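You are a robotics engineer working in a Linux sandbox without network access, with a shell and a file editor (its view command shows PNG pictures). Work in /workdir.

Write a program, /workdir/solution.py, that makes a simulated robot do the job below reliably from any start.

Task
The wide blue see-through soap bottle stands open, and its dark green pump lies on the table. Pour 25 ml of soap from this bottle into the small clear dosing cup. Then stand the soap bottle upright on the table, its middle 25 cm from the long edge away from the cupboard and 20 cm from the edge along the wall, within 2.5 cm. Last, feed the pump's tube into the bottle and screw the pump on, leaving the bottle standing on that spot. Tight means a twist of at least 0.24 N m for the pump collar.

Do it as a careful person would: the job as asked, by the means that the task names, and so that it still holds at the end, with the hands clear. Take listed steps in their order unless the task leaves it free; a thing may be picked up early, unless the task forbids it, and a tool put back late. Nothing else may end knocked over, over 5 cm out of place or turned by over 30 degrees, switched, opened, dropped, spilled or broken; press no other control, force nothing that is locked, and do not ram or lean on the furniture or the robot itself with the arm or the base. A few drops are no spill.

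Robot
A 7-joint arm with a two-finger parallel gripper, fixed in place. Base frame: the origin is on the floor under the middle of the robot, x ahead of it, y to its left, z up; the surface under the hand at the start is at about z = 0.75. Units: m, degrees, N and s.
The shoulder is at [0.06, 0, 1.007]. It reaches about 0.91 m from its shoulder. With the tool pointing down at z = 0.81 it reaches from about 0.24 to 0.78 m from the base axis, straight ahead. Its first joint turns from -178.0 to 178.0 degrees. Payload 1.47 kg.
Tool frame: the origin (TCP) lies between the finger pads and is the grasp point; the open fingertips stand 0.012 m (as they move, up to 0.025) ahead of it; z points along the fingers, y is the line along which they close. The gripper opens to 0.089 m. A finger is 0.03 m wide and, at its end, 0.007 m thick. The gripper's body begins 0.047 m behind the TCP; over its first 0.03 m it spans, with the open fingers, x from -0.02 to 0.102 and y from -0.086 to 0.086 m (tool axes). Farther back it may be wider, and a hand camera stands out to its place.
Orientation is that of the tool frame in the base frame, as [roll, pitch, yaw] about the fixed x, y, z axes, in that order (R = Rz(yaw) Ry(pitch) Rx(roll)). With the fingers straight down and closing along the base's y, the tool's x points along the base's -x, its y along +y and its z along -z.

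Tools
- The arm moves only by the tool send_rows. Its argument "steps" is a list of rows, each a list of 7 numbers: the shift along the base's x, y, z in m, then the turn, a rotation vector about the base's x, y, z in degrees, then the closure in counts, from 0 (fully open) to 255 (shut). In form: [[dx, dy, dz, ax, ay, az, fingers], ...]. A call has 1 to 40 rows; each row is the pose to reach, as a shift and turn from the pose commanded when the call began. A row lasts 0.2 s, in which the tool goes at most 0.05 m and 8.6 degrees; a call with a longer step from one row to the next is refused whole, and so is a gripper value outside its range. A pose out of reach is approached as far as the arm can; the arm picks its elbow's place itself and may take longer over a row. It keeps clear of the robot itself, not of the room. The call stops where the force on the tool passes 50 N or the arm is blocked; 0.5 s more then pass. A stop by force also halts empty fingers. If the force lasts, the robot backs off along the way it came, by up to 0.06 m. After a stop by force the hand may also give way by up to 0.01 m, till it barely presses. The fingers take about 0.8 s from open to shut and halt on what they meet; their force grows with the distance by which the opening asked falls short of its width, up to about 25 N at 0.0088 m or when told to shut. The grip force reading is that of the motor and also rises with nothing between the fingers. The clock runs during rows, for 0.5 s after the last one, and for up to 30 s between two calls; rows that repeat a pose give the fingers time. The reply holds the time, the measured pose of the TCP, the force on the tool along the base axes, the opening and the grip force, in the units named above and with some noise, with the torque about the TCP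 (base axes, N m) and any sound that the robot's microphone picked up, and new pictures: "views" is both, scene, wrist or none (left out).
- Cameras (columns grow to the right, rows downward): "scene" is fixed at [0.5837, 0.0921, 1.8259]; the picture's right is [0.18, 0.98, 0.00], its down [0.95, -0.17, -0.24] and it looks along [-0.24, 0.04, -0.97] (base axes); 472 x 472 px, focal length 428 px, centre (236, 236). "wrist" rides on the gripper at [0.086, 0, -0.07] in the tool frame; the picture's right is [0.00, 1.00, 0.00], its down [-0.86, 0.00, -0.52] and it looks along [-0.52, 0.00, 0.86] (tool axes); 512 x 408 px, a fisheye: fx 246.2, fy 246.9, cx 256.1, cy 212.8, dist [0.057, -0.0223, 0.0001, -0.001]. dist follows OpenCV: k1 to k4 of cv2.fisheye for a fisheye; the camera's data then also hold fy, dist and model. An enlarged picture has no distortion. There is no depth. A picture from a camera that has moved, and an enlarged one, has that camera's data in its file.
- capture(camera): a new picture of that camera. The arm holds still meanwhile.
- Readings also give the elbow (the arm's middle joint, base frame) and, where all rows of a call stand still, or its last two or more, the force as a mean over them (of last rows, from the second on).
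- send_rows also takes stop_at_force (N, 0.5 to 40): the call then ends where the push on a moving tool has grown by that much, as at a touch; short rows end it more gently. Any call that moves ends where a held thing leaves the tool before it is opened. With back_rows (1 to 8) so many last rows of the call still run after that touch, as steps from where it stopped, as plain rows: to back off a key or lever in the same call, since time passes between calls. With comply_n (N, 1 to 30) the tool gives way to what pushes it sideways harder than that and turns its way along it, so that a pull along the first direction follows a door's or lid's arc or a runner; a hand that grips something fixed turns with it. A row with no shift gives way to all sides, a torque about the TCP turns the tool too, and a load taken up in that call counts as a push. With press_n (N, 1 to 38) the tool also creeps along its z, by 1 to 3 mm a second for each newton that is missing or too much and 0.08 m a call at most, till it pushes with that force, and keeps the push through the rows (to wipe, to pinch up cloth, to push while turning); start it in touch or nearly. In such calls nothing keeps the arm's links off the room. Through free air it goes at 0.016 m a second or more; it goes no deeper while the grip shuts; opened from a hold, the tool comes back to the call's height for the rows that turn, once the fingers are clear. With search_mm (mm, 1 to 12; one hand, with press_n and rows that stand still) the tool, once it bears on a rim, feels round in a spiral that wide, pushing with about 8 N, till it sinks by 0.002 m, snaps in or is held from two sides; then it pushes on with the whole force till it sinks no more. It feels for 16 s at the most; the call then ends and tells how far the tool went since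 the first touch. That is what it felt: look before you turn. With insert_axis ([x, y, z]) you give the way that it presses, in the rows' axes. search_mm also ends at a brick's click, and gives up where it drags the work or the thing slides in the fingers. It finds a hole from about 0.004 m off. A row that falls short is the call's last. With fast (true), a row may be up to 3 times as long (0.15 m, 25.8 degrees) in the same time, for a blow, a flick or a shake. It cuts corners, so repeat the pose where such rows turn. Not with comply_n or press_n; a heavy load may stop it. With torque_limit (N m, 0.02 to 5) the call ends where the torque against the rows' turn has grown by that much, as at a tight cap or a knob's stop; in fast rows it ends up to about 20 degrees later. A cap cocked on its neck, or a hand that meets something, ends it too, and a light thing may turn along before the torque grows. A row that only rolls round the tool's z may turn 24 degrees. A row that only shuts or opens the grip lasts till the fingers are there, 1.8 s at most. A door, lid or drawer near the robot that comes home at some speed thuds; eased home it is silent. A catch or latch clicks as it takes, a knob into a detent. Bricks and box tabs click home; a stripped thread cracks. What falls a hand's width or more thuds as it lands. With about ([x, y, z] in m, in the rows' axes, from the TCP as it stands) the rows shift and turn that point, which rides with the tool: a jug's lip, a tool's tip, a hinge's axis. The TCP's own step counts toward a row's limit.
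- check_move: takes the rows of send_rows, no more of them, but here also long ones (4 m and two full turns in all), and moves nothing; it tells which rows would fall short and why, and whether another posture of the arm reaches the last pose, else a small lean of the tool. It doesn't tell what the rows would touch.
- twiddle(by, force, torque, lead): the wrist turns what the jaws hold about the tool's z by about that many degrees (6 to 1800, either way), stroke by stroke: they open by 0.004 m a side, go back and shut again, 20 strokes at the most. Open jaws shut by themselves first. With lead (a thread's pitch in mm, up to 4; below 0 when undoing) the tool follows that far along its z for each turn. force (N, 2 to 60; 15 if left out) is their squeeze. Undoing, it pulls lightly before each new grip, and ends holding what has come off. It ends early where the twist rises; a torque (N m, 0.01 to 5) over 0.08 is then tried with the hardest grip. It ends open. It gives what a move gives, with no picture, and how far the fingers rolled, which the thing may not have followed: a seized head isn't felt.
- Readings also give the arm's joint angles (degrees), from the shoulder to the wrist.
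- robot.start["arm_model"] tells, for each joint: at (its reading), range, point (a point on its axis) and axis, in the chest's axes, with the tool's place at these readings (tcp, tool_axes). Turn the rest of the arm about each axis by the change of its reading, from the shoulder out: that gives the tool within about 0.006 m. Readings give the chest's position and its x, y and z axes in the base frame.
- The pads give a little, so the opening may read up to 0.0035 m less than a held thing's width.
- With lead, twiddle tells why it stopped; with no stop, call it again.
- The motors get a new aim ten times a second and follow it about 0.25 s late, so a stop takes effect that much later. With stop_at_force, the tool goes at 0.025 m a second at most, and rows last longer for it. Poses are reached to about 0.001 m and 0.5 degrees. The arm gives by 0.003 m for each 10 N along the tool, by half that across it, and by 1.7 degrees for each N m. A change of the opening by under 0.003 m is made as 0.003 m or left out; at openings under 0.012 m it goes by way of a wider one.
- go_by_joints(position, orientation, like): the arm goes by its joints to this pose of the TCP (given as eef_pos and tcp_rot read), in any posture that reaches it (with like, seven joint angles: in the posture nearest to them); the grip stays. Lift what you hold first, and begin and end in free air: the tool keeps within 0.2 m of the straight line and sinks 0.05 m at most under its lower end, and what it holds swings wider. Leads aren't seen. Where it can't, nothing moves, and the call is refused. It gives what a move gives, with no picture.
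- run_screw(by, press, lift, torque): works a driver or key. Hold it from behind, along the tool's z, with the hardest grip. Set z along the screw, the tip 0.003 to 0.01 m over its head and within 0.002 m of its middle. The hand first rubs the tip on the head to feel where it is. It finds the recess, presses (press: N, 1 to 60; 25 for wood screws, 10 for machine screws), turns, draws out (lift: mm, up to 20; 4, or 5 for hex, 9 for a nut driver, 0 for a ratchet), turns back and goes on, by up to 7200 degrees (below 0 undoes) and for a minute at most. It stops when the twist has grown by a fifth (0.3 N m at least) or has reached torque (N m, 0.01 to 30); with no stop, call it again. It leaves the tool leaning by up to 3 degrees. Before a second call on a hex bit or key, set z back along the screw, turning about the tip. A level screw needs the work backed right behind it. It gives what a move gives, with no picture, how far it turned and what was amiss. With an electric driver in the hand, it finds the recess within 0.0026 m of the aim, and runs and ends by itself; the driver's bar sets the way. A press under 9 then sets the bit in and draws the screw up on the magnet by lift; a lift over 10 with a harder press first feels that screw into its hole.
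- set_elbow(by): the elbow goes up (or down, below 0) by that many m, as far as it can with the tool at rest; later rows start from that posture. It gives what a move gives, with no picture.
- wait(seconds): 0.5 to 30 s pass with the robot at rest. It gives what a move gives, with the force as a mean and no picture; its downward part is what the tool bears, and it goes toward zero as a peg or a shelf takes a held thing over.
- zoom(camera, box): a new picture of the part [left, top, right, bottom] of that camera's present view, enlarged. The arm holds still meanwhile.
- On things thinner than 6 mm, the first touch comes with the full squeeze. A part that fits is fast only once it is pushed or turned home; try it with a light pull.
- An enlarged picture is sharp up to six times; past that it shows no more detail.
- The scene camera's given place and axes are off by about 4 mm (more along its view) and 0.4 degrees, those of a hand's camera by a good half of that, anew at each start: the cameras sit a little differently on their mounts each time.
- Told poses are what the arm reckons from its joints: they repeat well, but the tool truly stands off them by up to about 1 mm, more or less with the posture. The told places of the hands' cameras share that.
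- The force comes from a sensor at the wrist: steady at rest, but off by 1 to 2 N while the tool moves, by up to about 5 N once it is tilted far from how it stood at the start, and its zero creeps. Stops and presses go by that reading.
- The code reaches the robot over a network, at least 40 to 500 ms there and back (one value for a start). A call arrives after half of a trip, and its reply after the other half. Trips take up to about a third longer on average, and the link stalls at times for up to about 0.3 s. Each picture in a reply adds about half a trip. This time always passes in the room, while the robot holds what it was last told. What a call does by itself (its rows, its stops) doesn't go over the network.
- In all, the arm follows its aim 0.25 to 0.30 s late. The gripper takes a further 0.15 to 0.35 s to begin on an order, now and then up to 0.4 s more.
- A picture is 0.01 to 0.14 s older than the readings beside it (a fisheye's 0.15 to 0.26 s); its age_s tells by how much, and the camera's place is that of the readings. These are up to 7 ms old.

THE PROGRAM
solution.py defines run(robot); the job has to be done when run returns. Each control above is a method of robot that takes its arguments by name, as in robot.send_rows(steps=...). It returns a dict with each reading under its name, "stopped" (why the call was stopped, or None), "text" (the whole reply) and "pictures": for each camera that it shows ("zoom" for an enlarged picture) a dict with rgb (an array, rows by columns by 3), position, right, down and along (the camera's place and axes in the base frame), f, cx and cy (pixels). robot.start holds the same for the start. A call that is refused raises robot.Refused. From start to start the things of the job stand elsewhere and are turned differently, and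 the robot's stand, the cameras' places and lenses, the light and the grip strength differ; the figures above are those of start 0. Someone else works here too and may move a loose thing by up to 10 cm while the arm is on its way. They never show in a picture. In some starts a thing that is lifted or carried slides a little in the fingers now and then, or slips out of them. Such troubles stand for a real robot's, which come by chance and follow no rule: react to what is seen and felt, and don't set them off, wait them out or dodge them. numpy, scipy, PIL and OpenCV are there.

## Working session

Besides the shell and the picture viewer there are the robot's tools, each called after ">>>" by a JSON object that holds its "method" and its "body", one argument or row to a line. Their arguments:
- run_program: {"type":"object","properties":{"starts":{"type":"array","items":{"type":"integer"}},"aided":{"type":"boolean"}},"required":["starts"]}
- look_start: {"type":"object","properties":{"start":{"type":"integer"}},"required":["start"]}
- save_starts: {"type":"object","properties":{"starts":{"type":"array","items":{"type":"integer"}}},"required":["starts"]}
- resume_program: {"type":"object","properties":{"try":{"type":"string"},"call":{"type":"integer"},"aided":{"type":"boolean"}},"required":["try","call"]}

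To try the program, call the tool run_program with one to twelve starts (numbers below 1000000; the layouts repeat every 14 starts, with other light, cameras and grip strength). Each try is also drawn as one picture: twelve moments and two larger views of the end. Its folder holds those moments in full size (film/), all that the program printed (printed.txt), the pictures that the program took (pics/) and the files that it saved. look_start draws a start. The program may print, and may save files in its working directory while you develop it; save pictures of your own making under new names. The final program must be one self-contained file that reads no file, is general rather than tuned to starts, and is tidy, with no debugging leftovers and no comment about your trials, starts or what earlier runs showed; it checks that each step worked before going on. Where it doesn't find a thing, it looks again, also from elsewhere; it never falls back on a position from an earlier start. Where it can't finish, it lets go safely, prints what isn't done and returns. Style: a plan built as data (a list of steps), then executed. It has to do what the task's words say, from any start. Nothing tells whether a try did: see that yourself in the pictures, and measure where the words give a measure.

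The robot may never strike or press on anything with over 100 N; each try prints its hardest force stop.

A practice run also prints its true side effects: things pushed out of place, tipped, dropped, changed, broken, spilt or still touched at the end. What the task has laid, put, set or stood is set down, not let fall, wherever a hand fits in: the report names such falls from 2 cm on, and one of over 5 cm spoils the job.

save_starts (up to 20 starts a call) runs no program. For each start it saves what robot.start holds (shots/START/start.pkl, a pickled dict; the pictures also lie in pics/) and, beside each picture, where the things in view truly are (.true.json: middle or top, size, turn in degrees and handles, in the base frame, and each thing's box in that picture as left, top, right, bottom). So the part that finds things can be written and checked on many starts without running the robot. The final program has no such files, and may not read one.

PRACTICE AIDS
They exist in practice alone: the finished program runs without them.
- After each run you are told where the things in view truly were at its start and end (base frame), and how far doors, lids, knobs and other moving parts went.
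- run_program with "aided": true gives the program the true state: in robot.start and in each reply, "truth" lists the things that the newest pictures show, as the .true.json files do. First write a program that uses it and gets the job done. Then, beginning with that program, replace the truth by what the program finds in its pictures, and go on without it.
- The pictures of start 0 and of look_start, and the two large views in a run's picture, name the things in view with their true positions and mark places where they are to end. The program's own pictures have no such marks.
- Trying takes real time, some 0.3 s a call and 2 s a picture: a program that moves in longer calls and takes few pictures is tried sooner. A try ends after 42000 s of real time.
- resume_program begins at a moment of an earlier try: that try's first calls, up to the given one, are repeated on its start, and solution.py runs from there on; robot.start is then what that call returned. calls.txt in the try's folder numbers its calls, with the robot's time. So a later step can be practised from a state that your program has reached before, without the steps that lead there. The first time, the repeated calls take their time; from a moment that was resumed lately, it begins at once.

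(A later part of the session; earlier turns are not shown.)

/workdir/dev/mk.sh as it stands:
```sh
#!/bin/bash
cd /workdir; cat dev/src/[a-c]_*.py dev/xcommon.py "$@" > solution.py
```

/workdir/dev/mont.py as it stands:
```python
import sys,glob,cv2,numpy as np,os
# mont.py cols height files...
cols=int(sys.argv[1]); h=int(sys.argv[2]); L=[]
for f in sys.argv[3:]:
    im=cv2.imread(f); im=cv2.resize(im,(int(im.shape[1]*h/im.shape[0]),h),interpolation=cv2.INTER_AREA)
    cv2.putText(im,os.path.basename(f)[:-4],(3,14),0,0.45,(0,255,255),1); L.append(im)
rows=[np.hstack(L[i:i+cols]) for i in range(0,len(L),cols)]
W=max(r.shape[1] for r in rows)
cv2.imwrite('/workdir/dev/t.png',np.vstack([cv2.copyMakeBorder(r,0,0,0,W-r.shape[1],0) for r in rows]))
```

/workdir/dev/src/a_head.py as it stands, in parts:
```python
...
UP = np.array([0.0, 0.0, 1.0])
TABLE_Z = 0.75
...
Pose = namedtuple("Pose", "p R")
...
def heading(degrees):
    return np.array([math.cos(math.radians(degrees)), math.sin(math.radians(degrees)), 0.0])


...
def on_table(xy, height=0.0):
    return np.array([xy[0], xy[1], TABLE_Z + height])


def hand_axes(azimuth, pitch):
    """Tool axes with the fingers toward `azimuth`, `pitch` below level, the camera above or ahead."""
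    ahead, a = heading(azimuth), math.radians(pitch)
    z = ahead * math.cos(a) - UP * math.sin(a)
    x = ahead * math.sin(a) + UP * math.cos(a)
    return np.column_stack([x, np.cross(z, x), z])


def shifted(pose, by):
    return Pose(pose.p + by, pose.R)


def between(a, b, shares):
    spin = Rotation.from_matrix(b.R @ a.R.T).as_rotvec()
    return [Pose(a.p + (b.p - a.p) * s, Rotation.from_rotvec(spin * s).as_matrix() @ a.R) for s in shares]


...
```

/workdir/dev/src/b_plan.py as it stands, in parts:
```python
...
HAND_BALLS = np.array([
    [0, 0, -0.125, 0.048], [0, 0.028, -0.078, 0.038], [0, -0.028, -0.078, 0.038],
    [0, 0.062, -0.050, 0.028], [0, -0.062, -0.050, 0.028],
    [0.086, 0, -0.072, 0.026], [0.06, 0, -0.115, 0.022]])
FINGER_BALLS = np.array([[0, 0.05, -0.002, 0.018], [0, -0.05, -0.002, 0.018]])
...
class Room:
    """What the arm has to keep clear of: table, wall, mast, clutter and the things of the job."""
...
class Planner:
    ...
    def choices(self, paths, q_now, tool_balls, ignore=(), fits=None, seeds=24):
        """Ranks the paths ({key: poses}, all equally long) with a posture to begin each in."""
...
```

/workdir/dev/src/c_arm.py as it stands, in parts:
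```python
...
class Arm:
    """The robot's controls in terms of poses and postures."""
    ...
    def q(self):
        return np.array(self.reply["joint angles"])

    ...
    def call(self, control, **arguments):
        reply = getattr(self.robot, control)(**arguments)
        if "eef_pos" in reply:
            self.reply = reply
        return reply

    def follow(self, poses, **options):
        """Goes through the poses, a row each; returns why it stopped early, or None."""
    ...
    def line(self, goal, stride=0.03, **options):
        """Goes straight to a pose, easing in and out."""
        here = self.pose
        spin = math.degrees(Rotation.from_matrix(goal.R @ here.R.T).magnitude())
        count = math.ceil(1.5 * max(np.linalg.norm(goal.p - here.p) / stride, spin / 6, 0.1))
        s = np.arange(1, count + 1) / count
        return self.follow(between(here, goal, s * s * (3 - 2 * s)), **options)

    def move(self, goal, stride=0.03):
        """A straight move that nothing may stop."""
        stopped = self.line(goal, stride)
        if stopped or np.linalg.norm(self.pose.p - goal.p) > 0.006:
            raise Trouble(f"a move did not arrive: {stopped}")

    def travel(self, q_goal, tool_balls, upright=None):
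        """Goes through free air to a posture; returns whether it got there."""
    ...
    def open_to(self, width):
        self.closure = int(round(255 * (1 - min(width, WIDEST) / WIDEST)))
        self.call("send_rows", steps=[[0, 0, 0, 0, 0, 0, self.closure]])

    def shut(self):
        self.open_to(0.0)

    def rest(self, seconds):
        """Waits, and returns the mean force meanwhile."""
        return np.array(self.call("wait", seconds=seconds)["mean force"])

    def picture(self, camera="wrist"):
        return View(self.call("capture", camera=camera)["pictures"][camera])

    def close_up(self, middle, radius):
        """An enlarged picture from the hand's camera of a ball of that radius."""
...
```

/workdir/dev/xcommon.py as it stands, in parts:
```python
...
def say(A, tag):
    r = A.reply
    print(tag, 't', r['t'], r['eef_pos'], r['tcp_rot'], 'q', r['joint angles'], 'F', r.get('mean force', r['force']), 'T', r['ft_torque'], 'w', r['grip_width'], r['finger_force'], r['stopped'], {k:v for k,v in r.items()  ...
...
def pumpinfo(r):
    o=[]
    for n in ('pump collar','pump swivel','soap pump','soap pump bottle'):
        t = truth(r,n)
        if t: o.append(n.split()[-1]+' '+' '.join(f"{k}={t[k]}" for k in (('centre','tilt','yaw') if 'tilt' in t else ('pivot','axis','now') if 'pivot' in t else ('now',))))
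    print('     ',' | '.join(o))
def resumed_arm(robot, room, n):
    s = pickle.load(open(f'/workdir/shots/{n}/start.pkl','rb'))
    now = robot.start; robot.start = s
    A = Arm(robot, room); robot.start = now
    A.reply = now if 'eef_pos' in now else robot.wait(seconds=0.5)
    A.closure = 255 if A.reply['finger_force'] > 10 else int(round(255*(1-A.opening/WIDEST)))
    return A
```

```bash
cd /workdir; grep -A1 -E '^(shut|press|turn)' runs/011_start2/printed.txt | grep -v '^--' | sed -E 's/ q \[[^]]*\]//; s/collar centre=[^ ]* [^ ]* [^ ]*//; s/ \| pump now=-?0.0//' | cut -c1-190 | head -24; cat runs/011_start2/calls.txt | sed -n '119,142p' | tr '\n' ';'; python3 dev/mont.py 4 400 $(ls runs/011_start2/pics/*.png | tail -n 17 | head -8)
```

```text
shut t 193.3 [0.5309, 0.4497, 0.8893] [179.9, 0.0, 168.0] F [-0.26, 0.4, -0.13] T [-0.05, -0.03, 0.0] w 0.0271 28.3 None {}
       tilt=0 yaw=168.0 | swivel pivot=[0.531, 0.45, 0.894] axis=[0.0, 0.0, 1.0] now=-0.0 | bottle centre=[0.531, 0.45, 0.817] tilt=0 yaw=-114.0
press t 195.0 [0.533, 0.4517, 0.8894] [179.6, 0.2, 168.0] F [-2.58, -1.96, 12.97] T [-0.35, 0.2, -0.01] w 0.0271 27.5 None {}
       tilt=0 yaw=168.0 | swivel pivot=[0.533, 0.452, 0.894] axis=[0.0, 0.0, 1.0] now=-0.0 | bottle centre=[0.533, 0.452, 0.817] tilt=0 yaw=-114.0
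turn t 199.2 [0.5337, 0.452, 0.8873] [-179.5, -0.7, -12.0] F [-1.4, -0.8, 17.9] T [-0.4, -0.03, 0.01] w 0.0271 27.8 None {}
       tilt=0 yaw=-12.0 | swivel pivot=[0.534, 0.452, 0.892] axis=[0.0, 0.0, 1.0] now=-0.0 | bottle centre=[0.534, 0.452, 0.817] tilt=0 yaw=-116.0
shut t 217.5 [0.5308, 0.4499, 0.8903] [-180.0, -0.2, 167.8] F [-0.22, 0.77, 0.16] T [-0.09, -0.04, 0.0] w 0.0271 27.3 None {}
       tilt=1 yaw=-12.0 | swivel pivot=[0.533, 0.449, 0.893] axis=[0.0, -0.02, 1.0] now=0.0 | bottle centre=[0.533, 0.451, 0.818] tilt=1 yaw=-115.0
press t 219.2 [0.5317, 0.4527, 0.8896] [179.7, 0.1, 167.8] F [-1.4, 1.27, 12.63] T [-0.38, 0.18, -0.02] w 0.0271 28.0 None {}
       tilt=0 yaw=-12.0 | swivel pivot=[0.534, 0.452, 0.892] axis=[0.0, 0.0, 1.0] now=0.0 | bottle centre=[0.534, 0.452, 0.817] tilt=0 yaw=-115.0
turn t 223.4 [0.5349, 0.451, 0.8881] [-179.2, -0.8, -12.1] F [1.9, -0.8, 19.1] T [-0.45, 0.16, 0.03] w 0.0271 28.1 None {}
       tilt=1 yaw=168.0 | swivel pivot=[0.533, 0.452, 0.891] axis=[-0.01, -0.01, 1.0] now=0.0 | bottle centre=[0.533, 0.452, 0.817] tilt=1 yaw=-116.0
shut t 241.9 [0.5307, 0.4502, 0.8902] [-179.8, 0.1, 168.0] F [-0.21, 0.61, 0.01] T [-0.06, -0.04, 0.0] w 0.0277 28.0 None {}
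       tilt=1 yaw=168.0 | swivel pivot=[0.533, 0.449, 0.891] axis=[0.0, -0.02, 1.0] now=0.0 | bottle centre=[0.533, 0.451, 0.818] tilt=1 yaw=-116.0
press t 243.6 [0.5309, 0.4522, 0.8892] [-180.0, 0.4, 168.0] F [-2.42, -0.3, 13.21] T [-0.37, 0.12, 0.0] w 0.0271 27.6 None {}
       tilt=0 yaw=168.0 | swivel pivot=[0.533, 0.452, 0.89] axis=[0.0, 0.0, 1.0] now=0.0 | bottle centre=[0.533, 0.452, 0.817] tilt=0 yaw=-116.0
turn t 248.6 [0.5349, 0.4504, 0.8882] [-179.3, -0.8, -11.9] F [0.7, -0.5, 18.0] T [-0.4, -0.07, 0.14] w 0.0271 27.6 None {}
       tilt=0 yaw=-11.0 | swivel pivot=[0.533, 0.451, 0.89] axis=[0.0, 0.0, 1.0] now=0.0 | bottle centre=[0.533, 0.451, 0.817] tilt=0 yaw=141.0
shut t 267.2 [0.5315, 0.4499, 0.8892] [-180.0, 0.1, 167.9] F [-0.29, 1.01, -0.17] T [-0.12, -0.06, 0.01] w 0.0271 27.9 None {}
       tilt=1 yaw=-12.0 | swivel pivot=[0.533, 0.449, 0.89] axis=[0.0, -0.01, 1.0] now=0.0 | bottle centre=[0.533, 0.451, 0.817] tilt=1 yaw=141.0
press t 269.0 [0.5316, 0.4519, 0.8885] [179.8, 0.4, 167.9] F [-2.63, -0.27, 12.79] T [-0.43, 0.22, 0.0] w 0.0271 27.9 None {}
       tilt=0 yaw=-12.0 | swivel pivot=[0.533, 0.452, 0.89] axis=[0.0, 0.0, 1.0] now=0.0 | bottle centre=[0.533, 0.452, 0.817] tilt=0 yaw=140.0
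turn t 273.2 [0.5359, 0.451, 0.8879] [-179.3, -1.2, -11.6] F [1.8, -0.3, 17.5] T [-0.45, -0.05, 0.14] w 0.0271 28.0 None {}
       tilt=0 yaw=170.0 | swivel pivot=[0.535, 0.451, 0.89] axis=[0.0, 0.0, 1.0] now=0.0 | bottle centre=[0.535, 0.451, 0.817] tilt=0 yaw=-37.0
119 180.3 s send_rows;120 182.1 s send_rows;121 184.8 s go_by_joints;122 187.5 s go_by_joints;123 187.6 s capture;124 187.8 s zoom;125 191.7 s send_rows;126 193.3 s send_rows;127 193.4 s capture;128 195.0 s send_rows;129 199.2 s send_rows;130 201.1 s send_rows;131 202.6 s send_rows;132 207.8 s send_rows;133 213.0 s send_rows;134 216.1 s send_rows;135 217.5 s send_rows;136 217.6 s capture;137 219.2 s send_rows;138 223.4 s send_rows;139 225.3 s send_rows;140 226.6 s send_rows;141 231.8 s send_rows;142 237.1 s send_rows;
```

View /workdir/dev/t.png

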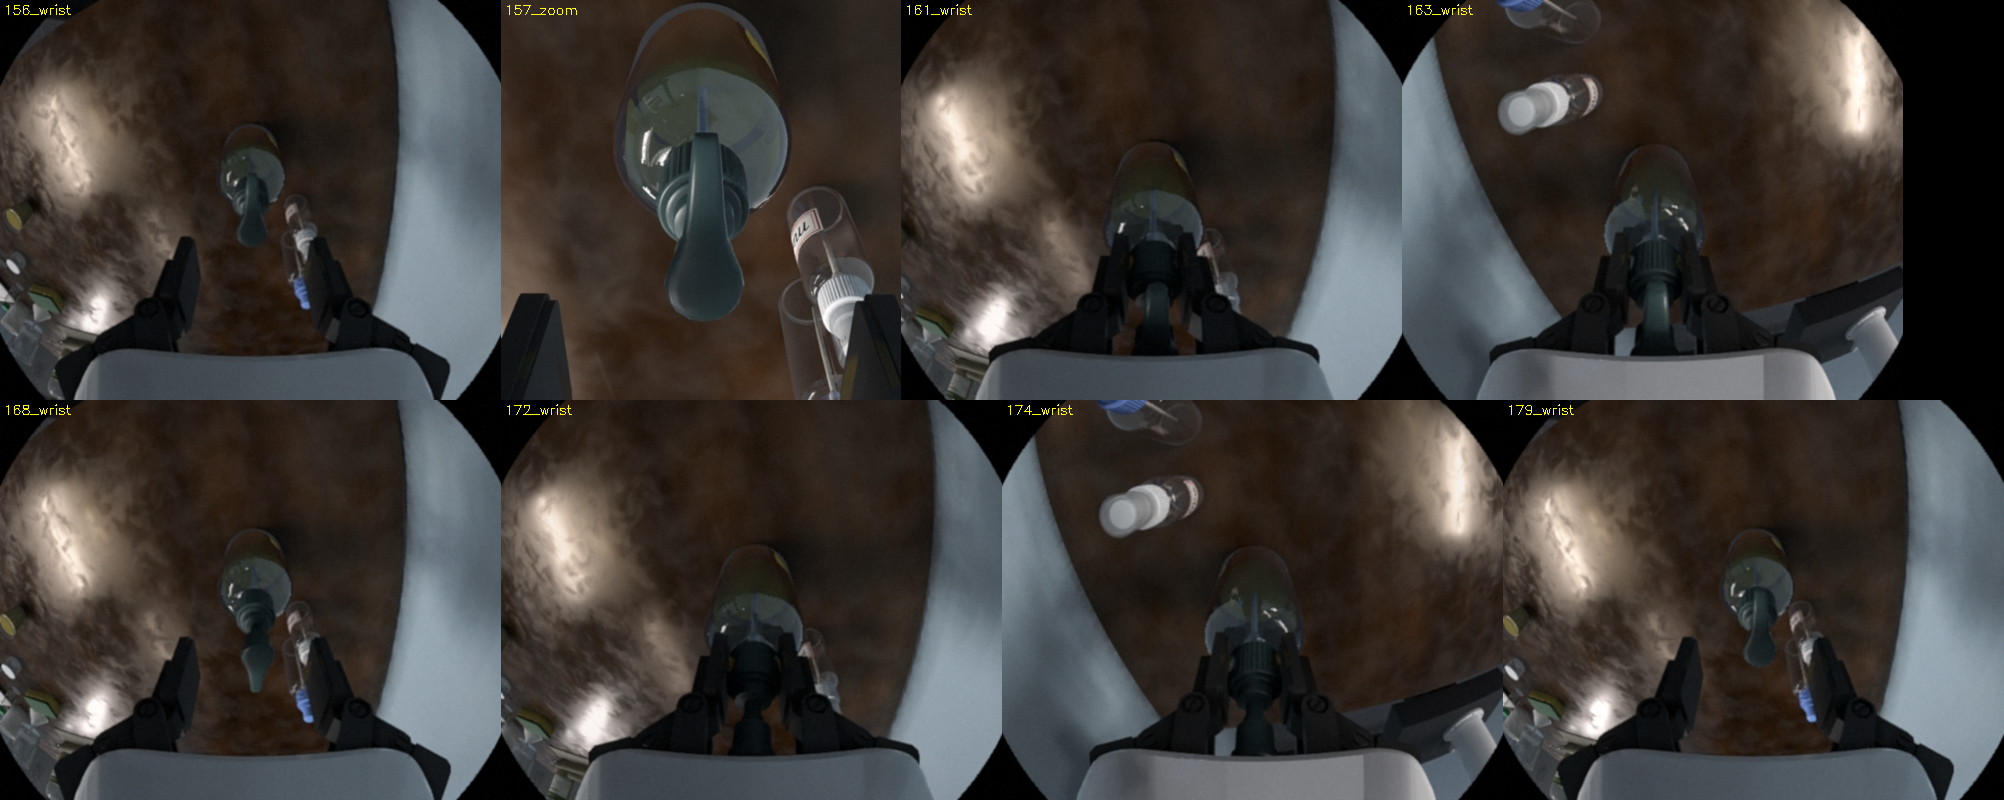

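```bash
cd /workdir; cat > dev/e7.py <<'E'
def run(robot):
    room=Room(); room.wall=(np.array([0,1.]),0.65); room.unseen_top=TABLE_Z
    A = resumed_arm(robot, room, 2)
    b=np.array([0.531,0.452,0.887]); az=170
    A.line(Pose(b+0.06*UP,hand_axes(az-90,90))); A.line(Pose(b+0.06*UP,hand_axes(az,90)))
    A.line(Pose(b,hand_axes(az,90)),stop_at_force=5); A.shut(); A.rest(1); say(A,'shut'); pumpinfo(A.reply)
    for F in (25,32,38):
        A.call('send_rows',steps=[[0,0,0,0,0,0,255]]*10,press_n=F); say(A,f'press{F}'); pumpinfo(A.reply)
        for k in range(3):
            A.call('send_rows',steps=[[0,0,0,0,0,-2*i,255] for i in range(1,9)],press_n=F); say(A,'turn'); pumpinfo(A.reply)
        A.rest(1); say(A,'rest')
    A.close_up(b,0.04)
    for k in range(3):
        A.call('send_rows',steps=[[0,0,-0.001,0,0,0,255]]*2); say(A,'more')
        A.call('send_rows',steps=[[0,0,0,0,0,-2*i,255] for i in range(1,9)]); say(A,'turn'); pumpinfo(A.reply)
    A.open_to(0.06); say(A,'open'); pumpinfo(A.reply)
    A.line(shifted(A.pose,0.06*UP)); pumpinfo(A.reply)
E
dev/mk.sh dev/e7.py
```

```text
(no output)
```

>>> {"method": "resume_program", "body": {
  "try": "runs/011_start2",
  "call": 167,
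  "aided": true
}}

```text
start 2: the program ran to its end; ended at 365 s after 29 calls; force stops 0; side effects: none; picture: runs/012_start2/film.png
truly, at the start (base frame, m): soap pump bottle middle [0.521, 0.189, 0.817], turned -136.0 degrees; dosing cup middle [0.529, 0.003, 0.774], turned 134.0 degrees; table top top [0.75, 0.025, 0.75], turned 0.0 degrees; jar lid middle [0.64, -0.15, 0.779], turned 0.0 degrees; travel jar middle [0.64, -0.15, 0.766], turned 0.0 degrees; soap pump middle [0.706, 0.201, 0.76], slid to -0.0 (shut 0.0, open 0.011); pump swivel middle [0.703, 0.222, 0.763], turned to -0.0 degrees (shut 0.0, open 360.0); pump collar middle [0.704, 0.289, 0.771], turned 0.0 degrees; bottle cap middle [0.65, -0.28, 0.831], turned -85.0 degrees
truly, at the end (base frame, m): soap pump bottle middle [0.542, 0.458, 0.817], turned -44.0 degrees; dosing cup middle [0.529, 0.003, 0.774], turned 134.0 degrees; table top top [0.75, 0.025, 0.75], turned 0.0 degrees; soap pump middle [0.538, 0.459, 0.913], slid to -0.0 (shut 0.0, open 0.011); pump swivel middle [0.542, 0.458, 0.893], turned to 0.0 degrees (shut 0.0, open 360.0); pump collar middle [0.542, 0.458, 0.825], turned 162.0 degrees; white spray button middle [0.623, 0.496, 0.859], slid to -0.0 (shut 0.0, open 0.005); spray hood middle [0.623, 0.496, 0.856], turned -25.0 degrees; spray top middle [0.623, 0.496, 0.803], turned -25.0 degrees; blue spray button middle [0.685, 0.486, 0.874], slid to -0.0 (shut 0.0, open 0.005); slim spray bottle middle [0.623, 0.496, 0.795], turned -25.0 degrees; spray top middle [0.685, 0.486, 0.811], turned 20.0 degrees; tall spray bottle middle [0.685, 0.486, 0.803], turned 20.0 degrees
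truly, parts that move: soap pump slides from 0 (shut) to 11 (open) mm: -0 at the start, -0 to -0 on the way, -0 at the end; pump swivel turns from 0 (shut) to 360 (open) degrees: -0 at the start, -0 to -0 on the way, 0 at the end; white spray button slides from 0 (shut) to 5 (open) mm: -0 at the start, -0 to -0 on the way, -0 at the end; blue spray button slides from 0 (shut) to 5 (open) mm: -0 at the start, -0 to -0 on the way, -0 at the end
tle centre=[0.54, 0.459, 0.817] tilt=0 yaw=4.0
rest t 351.3 [0.5398, 0.4587, 0.8848] [-179.7, -2.9, 26.7] q [52.1, 41.3, -12.2, 72.9, 8.4, 63.7, 12.8] F [-0.29, 0.61, 2.18] T [-0.21, 0.01, -0.03] w 0.0277 27.8 None {'stops so far': 1}
more t 352.4 [0.5398, 0.4587, 0.8848] [-179.7, -2.9, 26.7] q [52.1, 41.4, -12.2, 72.9, 8.4, 63.7, 12.8] F [-0.6, 0.2, 3.3] T [-0.23, 0.04, -0.02] w 0.0277 28.2 None {'stops so far': 1}
turn t 354.7 [0.5402, 0.4588, 0.8849] [-179.8, -3.0, 10.7] q [54.2, 42.0, -15.2, 72.3, 9.6, 64.4, 28.3] F [-0.2, 0.1, 2.8] T [-0.17, 0.06, 0.04] w 0.0277 28.3 None {'stops so far': 1}
      collar centre=[0.541, 0.459, 0.825] tilt=0 yaw=-166.0 | swivel pivot=[0.541, 0.459, 0.89] axis=[0.0, 0.0, 1.0] now=0.0 | pump now=-0.0 | bottle centre=[0.541, 0.459, 0.817] tilt=0 yaw=-12.0
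more t 355.7 [0.5404, 0.459, 0.8849] [-179.8, -3.0, 10.7] q [54.2, 42.1, -15.2, 72.2, 9.6, 64.4, 28.4] F [-0.6, -0.2, 4.3] T [-0.2, 0.08, 0.0] w 0.0277 27.9 None {'stops so far': 1}
turn t 357.9 [0.5406, 0.458, 0.8847] [-179.8, -3.1, -5.2] q [56.1, 42.7, -18.0, 71.6, 11.0, 65.3, 43.7] F [0.4, -0.3, 5.1] T [-0.17, 0.08, 0.04] w 0.0277 28.1 None {'stops so far': 1}
      collar centre=[0.541, 0.458, 0.825] tilt=0 yaw=178.0 | swivel pivot=[0.541, 0.458, 0.89] axis=[0.0, 0.0, 1.0] now=0.0 | pump now=-0.0 | bottle centre=[0.541, 0.458, 0.817] tilt=0 yaw=-28.0
more t 358.9 [0.5407, 0.4585, 0.8847] [-179.8, -3.2, -5.3] q [56.1, 42.8, -18.0, 71.4, 11.0, 65.3, 43.8] F [1.0, 0.2, 6.0] T [-0.17, 0.1, 0.01] w 0.0277 28.0 None {'stops so far': 1}
turn t 361.1 [0.5411, 0.4583, 0.8847] [-179.8, -3.1, -21.1] q [57.7, 44.0, -20.7, 70.0, 12.5, 66.9, 58.9] F [0.1, -0.6, 6.1] T [-0.18, 0.11, 0.06] w 0.0277 27.8 None {'stops so far': 1}
      collar centre=[0.542, 0.458, 0.825] tilt=0 yaw=162.0 | swivel pivot=[0.542, 0.458, 0.89] axis=[0.0, 0.0, 1.0] now=0.0 | pump now=-0.0 | bottle centre=[0.542, 0.458, 0.817] tilt=0 yaw=-44.0
open t 363.4 [0.541, 0.4581, 0.8848] [-179.8, -3.1, -21.2] q [57.7, 43.9, -20.7, 70.0, 12.5, 66.9, 59.0] F [0.17, 0.68, -0.15] T [-0.11, 0.0, 0.0] w 0.0604 0.1 None {'stops so far': 1}
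      collar centre=[0.542, 0.458, 0.825] tilt=0 yaw=162.0 | swivel pivot=[0.542, 0.458, 0.89] axis=[0.0, 0.0, 1.0] now=0.0 | pump now=-0.0 | bottle centre=[0.542, 0.458, 0.817] tilt=0 yaw=-44.0
      collar centre=[0.542, 0.458, 0.825] tilt=0 yaw=162.0 | swivel pivot=[0.542, 0.458, 0.89] axis=[0.0, 0.0, 1.0] now=0.0 | pump now=-0.0 | bottle centre=[0.542, 0.458, 0.817] tilt=0 yaw=-44.0
```

```bash
cd /workdir; cat > dev/short.sh <<'E'
#!/bin/bash
sed -E 's/ q \[[^]]*\]//; s/collar centre=[^ ]* [^ ]* [^ ]*//; s/ \| pump now=-?0.0//; s/axis=\[[^]]*\] now=[^ ]*//; s/swivel //; s/ None \{\}//' "$1" | tr '\n' '~' | sed 's/~      / /g' | tr '~' '\n' | cut -c1-${2:-260}
E
chmod +x dev/short.sh; dev/short.sh $(ls -d runs/* | tail -1)/printed.txt
```

```text
shut t 318.2 [0.5313, 0.4521, 0.8877] [-179.8, -0.2, 170.3] F [-0.22, 0.47, -0.17] T [-0.09, -0.03, 0.0] w 0.0271 27.3  tilt=0 yaw=-9.0 | pivot=[0.531, 0.452, 0.89]  | bottle centre=[0.531, 0.452, 0.817] tilt=0 yaw=144.0
press25 t 320.8 [0.5328, 0.4538, 0.8876] [179.7, 0.3, 170.2] F [-3.78, -3.24, 20.3] T [-0.42, 0.3, 0.01] w 0.0271 27.0  tilt=0 yaw=-9.0 | pivot=[0.533, 0.454, 0.89]  | bottle centre=[0.533, 0.454, 0.817] tilt=0 yaw=144.0
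turn t 323.1 [0.5358, 0.4547, 0.8873] [179.1, 0.8, 154.5] F [0.5, -1.1, 25.1] T [-0.48, 0.13, 0.24] w 0.0271 28.0  tilt=0 yaw=-24.0 | pivot=[0.536, 0.455, 0.89]  | bottle centre=[0.536, 0.455, 0.817] tilt=0 yaw=129.0
turn t 325.3 [0.5362, 0.4543, 0.8871] [179.0, 0.5, 138.3] F [0.7, -1.8, 25.3] T [-0.49, 0.02, 0.23] w 0.0271 28.0  tilt=0 yaw=-40.0 | pivot=[0.537, 0.454, 0.89]  | bottle centre=[0.537, 0.454, 0.817] tilt=0 yaw=113.0
turn t 327.5 [0.5364, 0.4539, 0.8869] [178.9, 0.0, 122.4] F [1.2, -2.1, 25.3] T [-0.49, 0.21, 0.24] w 0.0277 28.0  tilt=0 yaw=-56.0 | pivot=[0.537, 0.454, 0.89]  | bottle centre=[0.537, 0.454, 0.817] tilt=0 yaw=98.0
rest t 329.1 [0.5363, 0.4539, 0.8869] [178.9, 0.0, 122.3] F [1.13, -1.98, 25.26] T [-0.49, 0.21, 0.18] w 0.0277 27.5
press32 t 331.7 [0.5364, 0.454, 0.8869] [178.9, -0.1, 122.1] F [-2.8, -4.94, 31.13] T [-0.5, 0.28, 0.1] w 0.0277 28.1  tilt=0 yaw=-56.0 | pivot=[0.537, 0.454, 0.89]  | bottle centre=[0.537, 0.454, 0.817] tilt=0 yaw=97.0
turn t 333.9 [0.537, 0.455, 0.8849] [178.8, -0.4, 106.4] F [-0.5, -2.6, 32.5] T [-0.46, 0.41, 0.25] w 0.0277 28.1  tilt=0 yaw=-71.0 | pivot=[0.537, 0.455, 0.89]  | bottle centre=[0.537, 0.455, 0.817] tilt=0 yaw=83.0
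turn t 336.1 [0.537, 0.4551, 0.8849] [179.0, -1.0, 90.5] F [-0.9, -2.8, 32.1] T [-0.43, 0.39, 0.27] w 0.0277 27.9  tilt=0 yaw=-87.0 | pivot=[0.537, 0.455, 0.89]  | bottle centre=[0.537, 0.455, 0.817] tilt=0 yaw=67.0
turn t 338.4 [0.5364, 0.4552, 0.885] [179.3, -1.3, 74.7] F [-0.5, -1.8, 31.7] T [-0.37, 0.36, 0.31] w 0.0277 27.9  tilt=0 yaw=-102.0 | pivot=[0.537, 0.455, 0.89]  | bottle centre=[0.537, 0.455, 0.817] tilt=0 yaw=51.0
rest t 339.9 [0.5364, 0.4553, 0.885] [179.3, -1.4, 74.3] F [-0.58, -1.61, 31.8] T [-0.32, 0.36, 0.13] w 0.0277 28.4
press38 t 342.5 [0.5367, 0.4556, 0.8849] [179.4, -1.7, 74.2] F [-2.8, -3.63, 37.36] T [-0.32, 0.52, 0.08] w 0.0277 27.7  tilt=0 yaw=-103.0 | pivot=[0.537, 0.456, 0.89]  | bottle centre=[0.537, 0.456, 0.817] tilt=0 yaw=51.0
turn t 344.8 [0.537, 0.4583, 0.8846] [179.8, -2.3, 58.7] F [-3.0, -0.8, 37.8] T [-0.12, 0.23, 0.31] w 0.0277 27.8  tilt=0 yaw=-118.0 | pivot=[0.537, 0.459, 0.89]  | bottle centre=[0.537, 0.459, 0.817] tilt=0 yaw=35.0
turn t 347.0 [0.5382, 0.4592, 0.8846] [-180.0, -2.7, 42.7] F [-1.4, -0.2, 38.3] T [-0.16, 0.01, 0.28] w 0.0277 27.6  tilt=0 yaw=-134.0 | pivot=[0.538, 0.459, 0.89]  | bottle centre=[0.538, 0.459, 0.817] tilt=0 yaw=20.0
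turn t 349.7 [0.5395, 0.4582, 0.8848] [-179.7, -2.8, 26.7] F [-0.7, -0.2, 2.0] T [-0.18, 0.03, -0.03] w 0.0277 28.1 stopped in row 8: the arm was blocked; the commanded pose is now the measured one {'stops so far': 1, 'stopped in row 8': 'the arm was blocked; 
rest t 351.3 [0.5398, 0.4587, 0.8848] [-179.7, -2.9, 26.7] F [-0.29, 0.61, 2.18] T [-0.21, 0.01, -0.03] w 0.0277 27.8 None {'stops so far': 1}
more t 352.4 [0.5398, 0.4587, 0.8848] [-179.7, -2.9, 26.7] F [-0.6, 0.2, 3.3] T [-0.23, 0.04, -0.02] w 0.0277 28.2 None {'stops so far': 1}
turn t 354.7 [0.5402, 0.4588, 0.8849] [-179.8, -3.0, 10.7] F [-0.2, 0.1, 2.8] T [-0.17, 0.06, 0.04] w 0.0277 28.3 None {'stops so far': 1}  tilt=0 yaw=-166.0 | pivot=[0.541, 0.459, 0.89]  | bottle centre=[0.541, 0.459, 0.817] tilt=0 yaw=-12.0
more t 355.7 [0.5404, 0.459, 0.8849] [-179.8, -3.0, 10.7] F [-0.6, -0.2, 4.3] T [-0.2, 0.08, 0.0] w 0.0277 27.9 None {'stops so far': 1}
turn t 357.9 [0.5406, 0.458, 0.8847] [-179.8, -3.1, -5.2] F [0.4, -0.3, 5.1] T [-0.17, 0.08, 0.04] w 0.0277 28.1 None {'stops so far': 1}  tilt=0 yaw=178.0 | pivot=[0.541, 0.458, 0.89]  | bottle centre=[0.541, 0.458, 0.817] tilt=0 yaw=-28.0
more t 358.9 [0.5407, 0.4585, 0.8847] [-179.8, -3.2, -5.3] F [1.0, 0.2, 6.0] T [-0.17, 0.1, 0.01] w 0.0277 28.0 None {'stops so far': 1}
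turn t 361.1 [0.5411, 0.4583, 0.8847] [-179.8, -3.1, -21.1] F [0.1, -0.6, 6.1] T [-0.18, 0.11, 0.06] w 0.0277 27.8 None {'stops so far': 1}  tilt=0 yaw=162.0 | pivot=[0.542, 0.458, 0.89]  | bottle centre=[0.542, 0.458, 0.817] tilt=0 yaw=-44.0
open t 363.4 [0.541, 0.4581, 0.8848] [-179.8, -3.1, -21.2] F [0.17, 0.68, -0.15] T [-0.11, 0.0, 0.0] w 0.0604 0.1 None {'stops so far': 1}  tilt=0 yaw=162.0 | pivot=[0.542, 0.458, 0.89]  | bottle centre=[0.542, 0.458, 0.817] tilt=0 yaw=-44.0  tilt=0 yaw=162.0 
```

```bash
cd /workdir
cat > dev/e8.py <<'E'
def run(robot):
    T={t['name']:t for t in robot.start['truth']}
    room=Room(); room.wall=(np.array([0,1.]),T['table top']['top'][1]+0.625)
    A=Arm(robot,room); log=[]
    BALLS=np.vstack([HAND_BALLS,FINGER_BALLS])
    def keep(tag,r,cam):
        log.append(dict(tag=tag,pic=r['pictures'][cam],truth=r['truth'],pose=tuple(A.pose),opening=A.opening))
        for t in r['truth']: T[t['name']]=t
    orig=A.call
    tag=['']
    def call(c,**k):
        r=orig(c,**k)
        for cam in r.get('pictures',{}): keep(tag[0]+':'+cam,r,cam)
        return r
    A.call=call
    keep('start:scene',robot.start,'scene'); keep('start:wrist',robot.start,'wrist')
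    def reach(paths,ignore=()):
        for c in A.planner.choices(paths,A.q,BALLS,ignore)[:6]:
            if A.travel(c.q,BALLS): return c.key
            print('no way',c.key,c.q.round())
        print('UNREACHED')
    for i,(x,y) in enumerate([(0.36,0.30),(0.60,0.30),(0.60,-0.10),(0.36,-0.10)]):
        tag[0]=f'survey{i}'
        reach({0:[Pose(np.array([x,y,1.10]),hand_axes(180,90))]}) ; A.picture()
        if i in (0,3): A.picture('scene')
    b=np.array(T['soap pump bottle']['centre']); c=np.array(T['dosing cup']['centre'])
    tag[0]='farcup'; A.close_up(c,0.05); tag[0]='farbottle'; A.close_up(b,0.08)
    tt=T['table top']['top']; off=np.array([tt[0]-0.75,tt[1]-0.025,0])
    room.unseen_top=TABLE_Z
    room.things={'s':[(0.623+off[0],0.496+off[1],0.02,0.12),(0.685+off[0],0.486+off[1],0.02,0.135),(0.7+off[0],-0.35+off[1],0.1,0.1),(0.64+off[0],-0.15+off[1],0.025,0.035),(0.77+off[0],-0.15+off[1],0.055,0.035)],'cup':[(*c[:2],0.025,0.05)],'bottle':[(*b[:2],0.033,0.11),(*b[:2],0.013,0.134)]}
    col=np.array([0.7034,0.237,0.765])+off
    R=hand_axes(90,55); tag[0]='pump'
    reach({0:[Pose(col-0.14*R[:,2]+[0.01,0.0,0.02],R)]}); A.picture(); A.close_up(col+[0,0.035,0],0.09)
    tag[0]='cup'; c=np.array(T['dosing cup']['centre'])
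    k=reach({az:[Pose(on_table(c,0.17)-0.06*heading(az),hand_axes(az,80))] for az in range(-180,180,30)}); A.picture(); A.close_up(c,0.05)
    def gp(b,az):
        R=hand_axes(az,35); g=on_table(b,0.078)-0.004*R[:,2]; h=heading(az)
        return [Pose(g-0.08*h+0.09*UP,R),Pose(g-0.08*h+0.02*UP,R),Pose(g-0.04*h,R),Pose(g,R),Pose(g+0.07*UP,R)]
    for k in range(3):
        b=np.array(T['soap pump bottle']['centre']); room.things['bottle']=[(*b[:2],0.033,0.11),(*b[:2],0.013,0.134)]
        tag[0]='hover'
        az=reach({az:gp(b,az) for az in range(-180,180,15)},['bottle']); say(A,f'hover {az}'); A.picture()
        b2=np.array(T['soap pump bottle']['centre']); A.close_up(b2,0.08)
        if np.linalg.norm(b2-b)<0.005: break
        print('MOVED',b,b2)
    P=gp(b2,az); tag[0]='pre'; A.move(P[1]); A.picture(); f0=A.rest(1.5); b3=np.array(T['soap pump bottle']['centre'])
    if np.linalg.norm(b3-b2)>0.005: print('MOVED LATE',b2,b3)
    else:
        A.follow(between(P[1],P[2],[.3,.7,1])+between(P[2],P[3],[.3,.6,.85,1])); tag[0]='at'; A.close_up(on_table(b,0.134),0.028)
        A.shut(); A.move(P[4]); f1=A.rest(1.5); say(A,'held'); print('weight',(f0-f1)[2]); tag[0]='held'; A.close_up(on_table(b,0.204),0.028); print(T['soap pump bottle'])
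        A.move(shifted(P[3],0.008*UP)); A.line(shifted(P[3],-0.01*UP),stop_at_force=3); A.open_to(0.09); A.move(P[1])
    pickle.dump(log,open('log.pkl','wb'))
E
dev/mk.sh dev/e8.py
```

```text
(no output)
```

>>> {"method": "run_program", "body": {
  "starts": [0,13],
  "aided": true
}}

```text
start 0: the program ran to its end; ended at 67 s after 41 calls; force stops 0; side effects: none; picture: runs/013_start0/film.png
truly, at the start (base frame, m): soap pump bottle middle [0.389, 0.142, 0.817], turned 77.0 degrees; dosing cup middle [0.328, -0.102, 0.774], turned 143.0 degrees; table top top [0.7, 0.025, 0.75], turned 0.0 degrees; white spray button middle [0.556, 0.496, 0.859], slid to -0.0 (shut 0.0, open 0.005); spray top middle [0.556, 0.496, 0.803], turned -25.0 degrees
truly, at the end (base frame, m): soap pump bottle middle [0.39, 0.142, 0.817], turned 76.0 degrees; table top top [0.7, 0.025, 0.75], turned 0.0 degrees; jar lid middle [0.59, -0.15, 0.779], turned 0.0 degrees; soap pump middle [0.656, 0.201, 0.76], slid to -0.0 (shut 0.0, open 0.011); pump swivel middle [0.653, 0.222, 0.763], turned to -0.0 degrees (shut 0.0, open 360.0); pump collar middle [0.654, 0.289, 0.771], turned 0.0 degrees; bottle cap middle [0.6, -0.28, 0.831], turned -85.0 degrees; sponge middle [0.72, -0.15, 0.766]; medium travel bottle middle [0.6, -0.28, 0.793], turned -85.0 degrees
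truly, parts that move: white spray button slides from 0 (shut) to 5 (open) mm: -0 at the start, -0 to -0 on the way, -0 at the end; blue spray button slides from 0 (shut) to 5 (open) mm: -0 at the start, -0 to -0 on the way, -0 at the end; soap pump slides from 0 (shut) to 11 (open) mm: -0 at the start, -0 to -0 on the way, -0 at the end; pump swivel turns from 0 (shut) to 360 (open) degrees: -0 at the start, -0 to -0 on the way, -0 at the end
hover 90 t 42.9 [0.3895, 0.0587, 0.9199] [-179.7, -55.0, 89.9] q [-19.9, -8.2, -1.5, 144.8, 51.0, 77.8, -139.0] F [0.4, 0.6, -0.2] T [-0.02, 0.03, 0.05] w 0.0888 0.1 None {}
held t 58.7 [0.3884, 0.1393, 0.9002] [179.5, -54.8, 90.5] q [-11.7, -9.9, 5.3, 150.6, 62.6, 67.7, -137.7] F [0.34, 0.62, -1.77] T [-0.06, 0.03, 0.04] w 0.0612 24.0 None {}
weight 1.85
{'name': 'soap pump bottle', 'centre': [0.389, 0.143, 0.886], 'size': [0.065, 0.065, 0.134], 'yaw': 76.0, 'tilt': 1, 'foot_top_z': [0.819, 0.954]}

start 13: the program ran to its end; ended at 61 s after 40 calls; force stops 0; side effects: none; picture: runs/013_start13/film.png
truly, at the start (base frame, m): soap pump bottle middle [0.276, 0.19, 0.817], turned 125.0 degrees; dosing cup middle [0.519, 0.0, 0.774], turned 113.0 degrees; table top top [0.7, 0.025, 0.75], turned 0.0 degrees; soap pump middle [0.656, 0.201, 0.76], slid to -0.0 (shut 0.0, open 0.011); pump collar middle [0.654, 0.289, 0.771], turned 0.0 degrees
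truly, at the end (base frame, m): soap pump bottle middle [0.276, 0.191, 0.817], turned 126.0 degrees; dosing cup middle [0.519, 0.0, 0.774], turned 113.0 degrees; table top top [0.7, 0.025, 0.75], turned 0.0 degrees; soap pump middle [0.656, 0.201, 0.76], slid to -0.0 (shut 0.0, open 0.011); pump swivel middle [0.653, 0.222, 0.763], turned to -0.0 degrees (shut 0.0, open 360.0); pump collar middle [0.654, 0.289, 0.771], turned 0.0 degrees; jar lid middle [0.59, -0.15, 0.779], turned 0.0 degrees; travel jar middle [0.59, -0.15, 0.766], turned 0.0 degrees
truly, parts that move: soap pump slides from 0 (shut) to 11 (open) mm: -0 at the start, -0 to -0 on the way, -0 at the end; white spray button slides from 0 (shut) to 5 (open) mm: -0 at the start, -0 to -0 on the way, -0 at the end; blue spray button slides from 0 (shut) to 5 (open) mm: -0 at the start, -0 to -0 on the way, -0 at the end; pump swivel turns from 0 (shut) to 360 (open) degrees: -0 at the start, -0 to -0 on the way, -0 at the end
hover 120 t 38.3 [0.3174, 0.1184, 0.9206] [179.9, -54.9, 119.9] q [-7.4, -8.0, -1.2, 143.5, 39.9, 86.8, -146.6] F [-0.2, -0.2, -0.2] T [0.04, -0.01, -0.03] w 0.0888 0.0 None {}
held t 53.5 [0.277, 0.1878, 0.9003] [-180.0, -55.0, 119.9] q [-0.5, -13.7, 4.9, 153.5, 49.9, 78.5, -144.1] F [-0.12, -0.09, -2.18] T [0.0, -0.01, -0.01] w 0.0624 26.5 None {}
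weight 1.9200000000000002
{'name': 'soap pump bottle', 'centre': [0.275, 0.191, 0.887], 'size': [0.065, 0.065, 0.134], 'yaw': 126.0, 'tilt': 0, 'foot_top_z': [0.82, 0.954]}
```

```bash
cd /workdir; ls runs/ | tail -3; ls runs/$(ls runs | tail -1)
```

```text
012_start2
013_start0
013_start13
calls.txt
film
film.png
log.pkl
pics
printed.txt
solution.py
```

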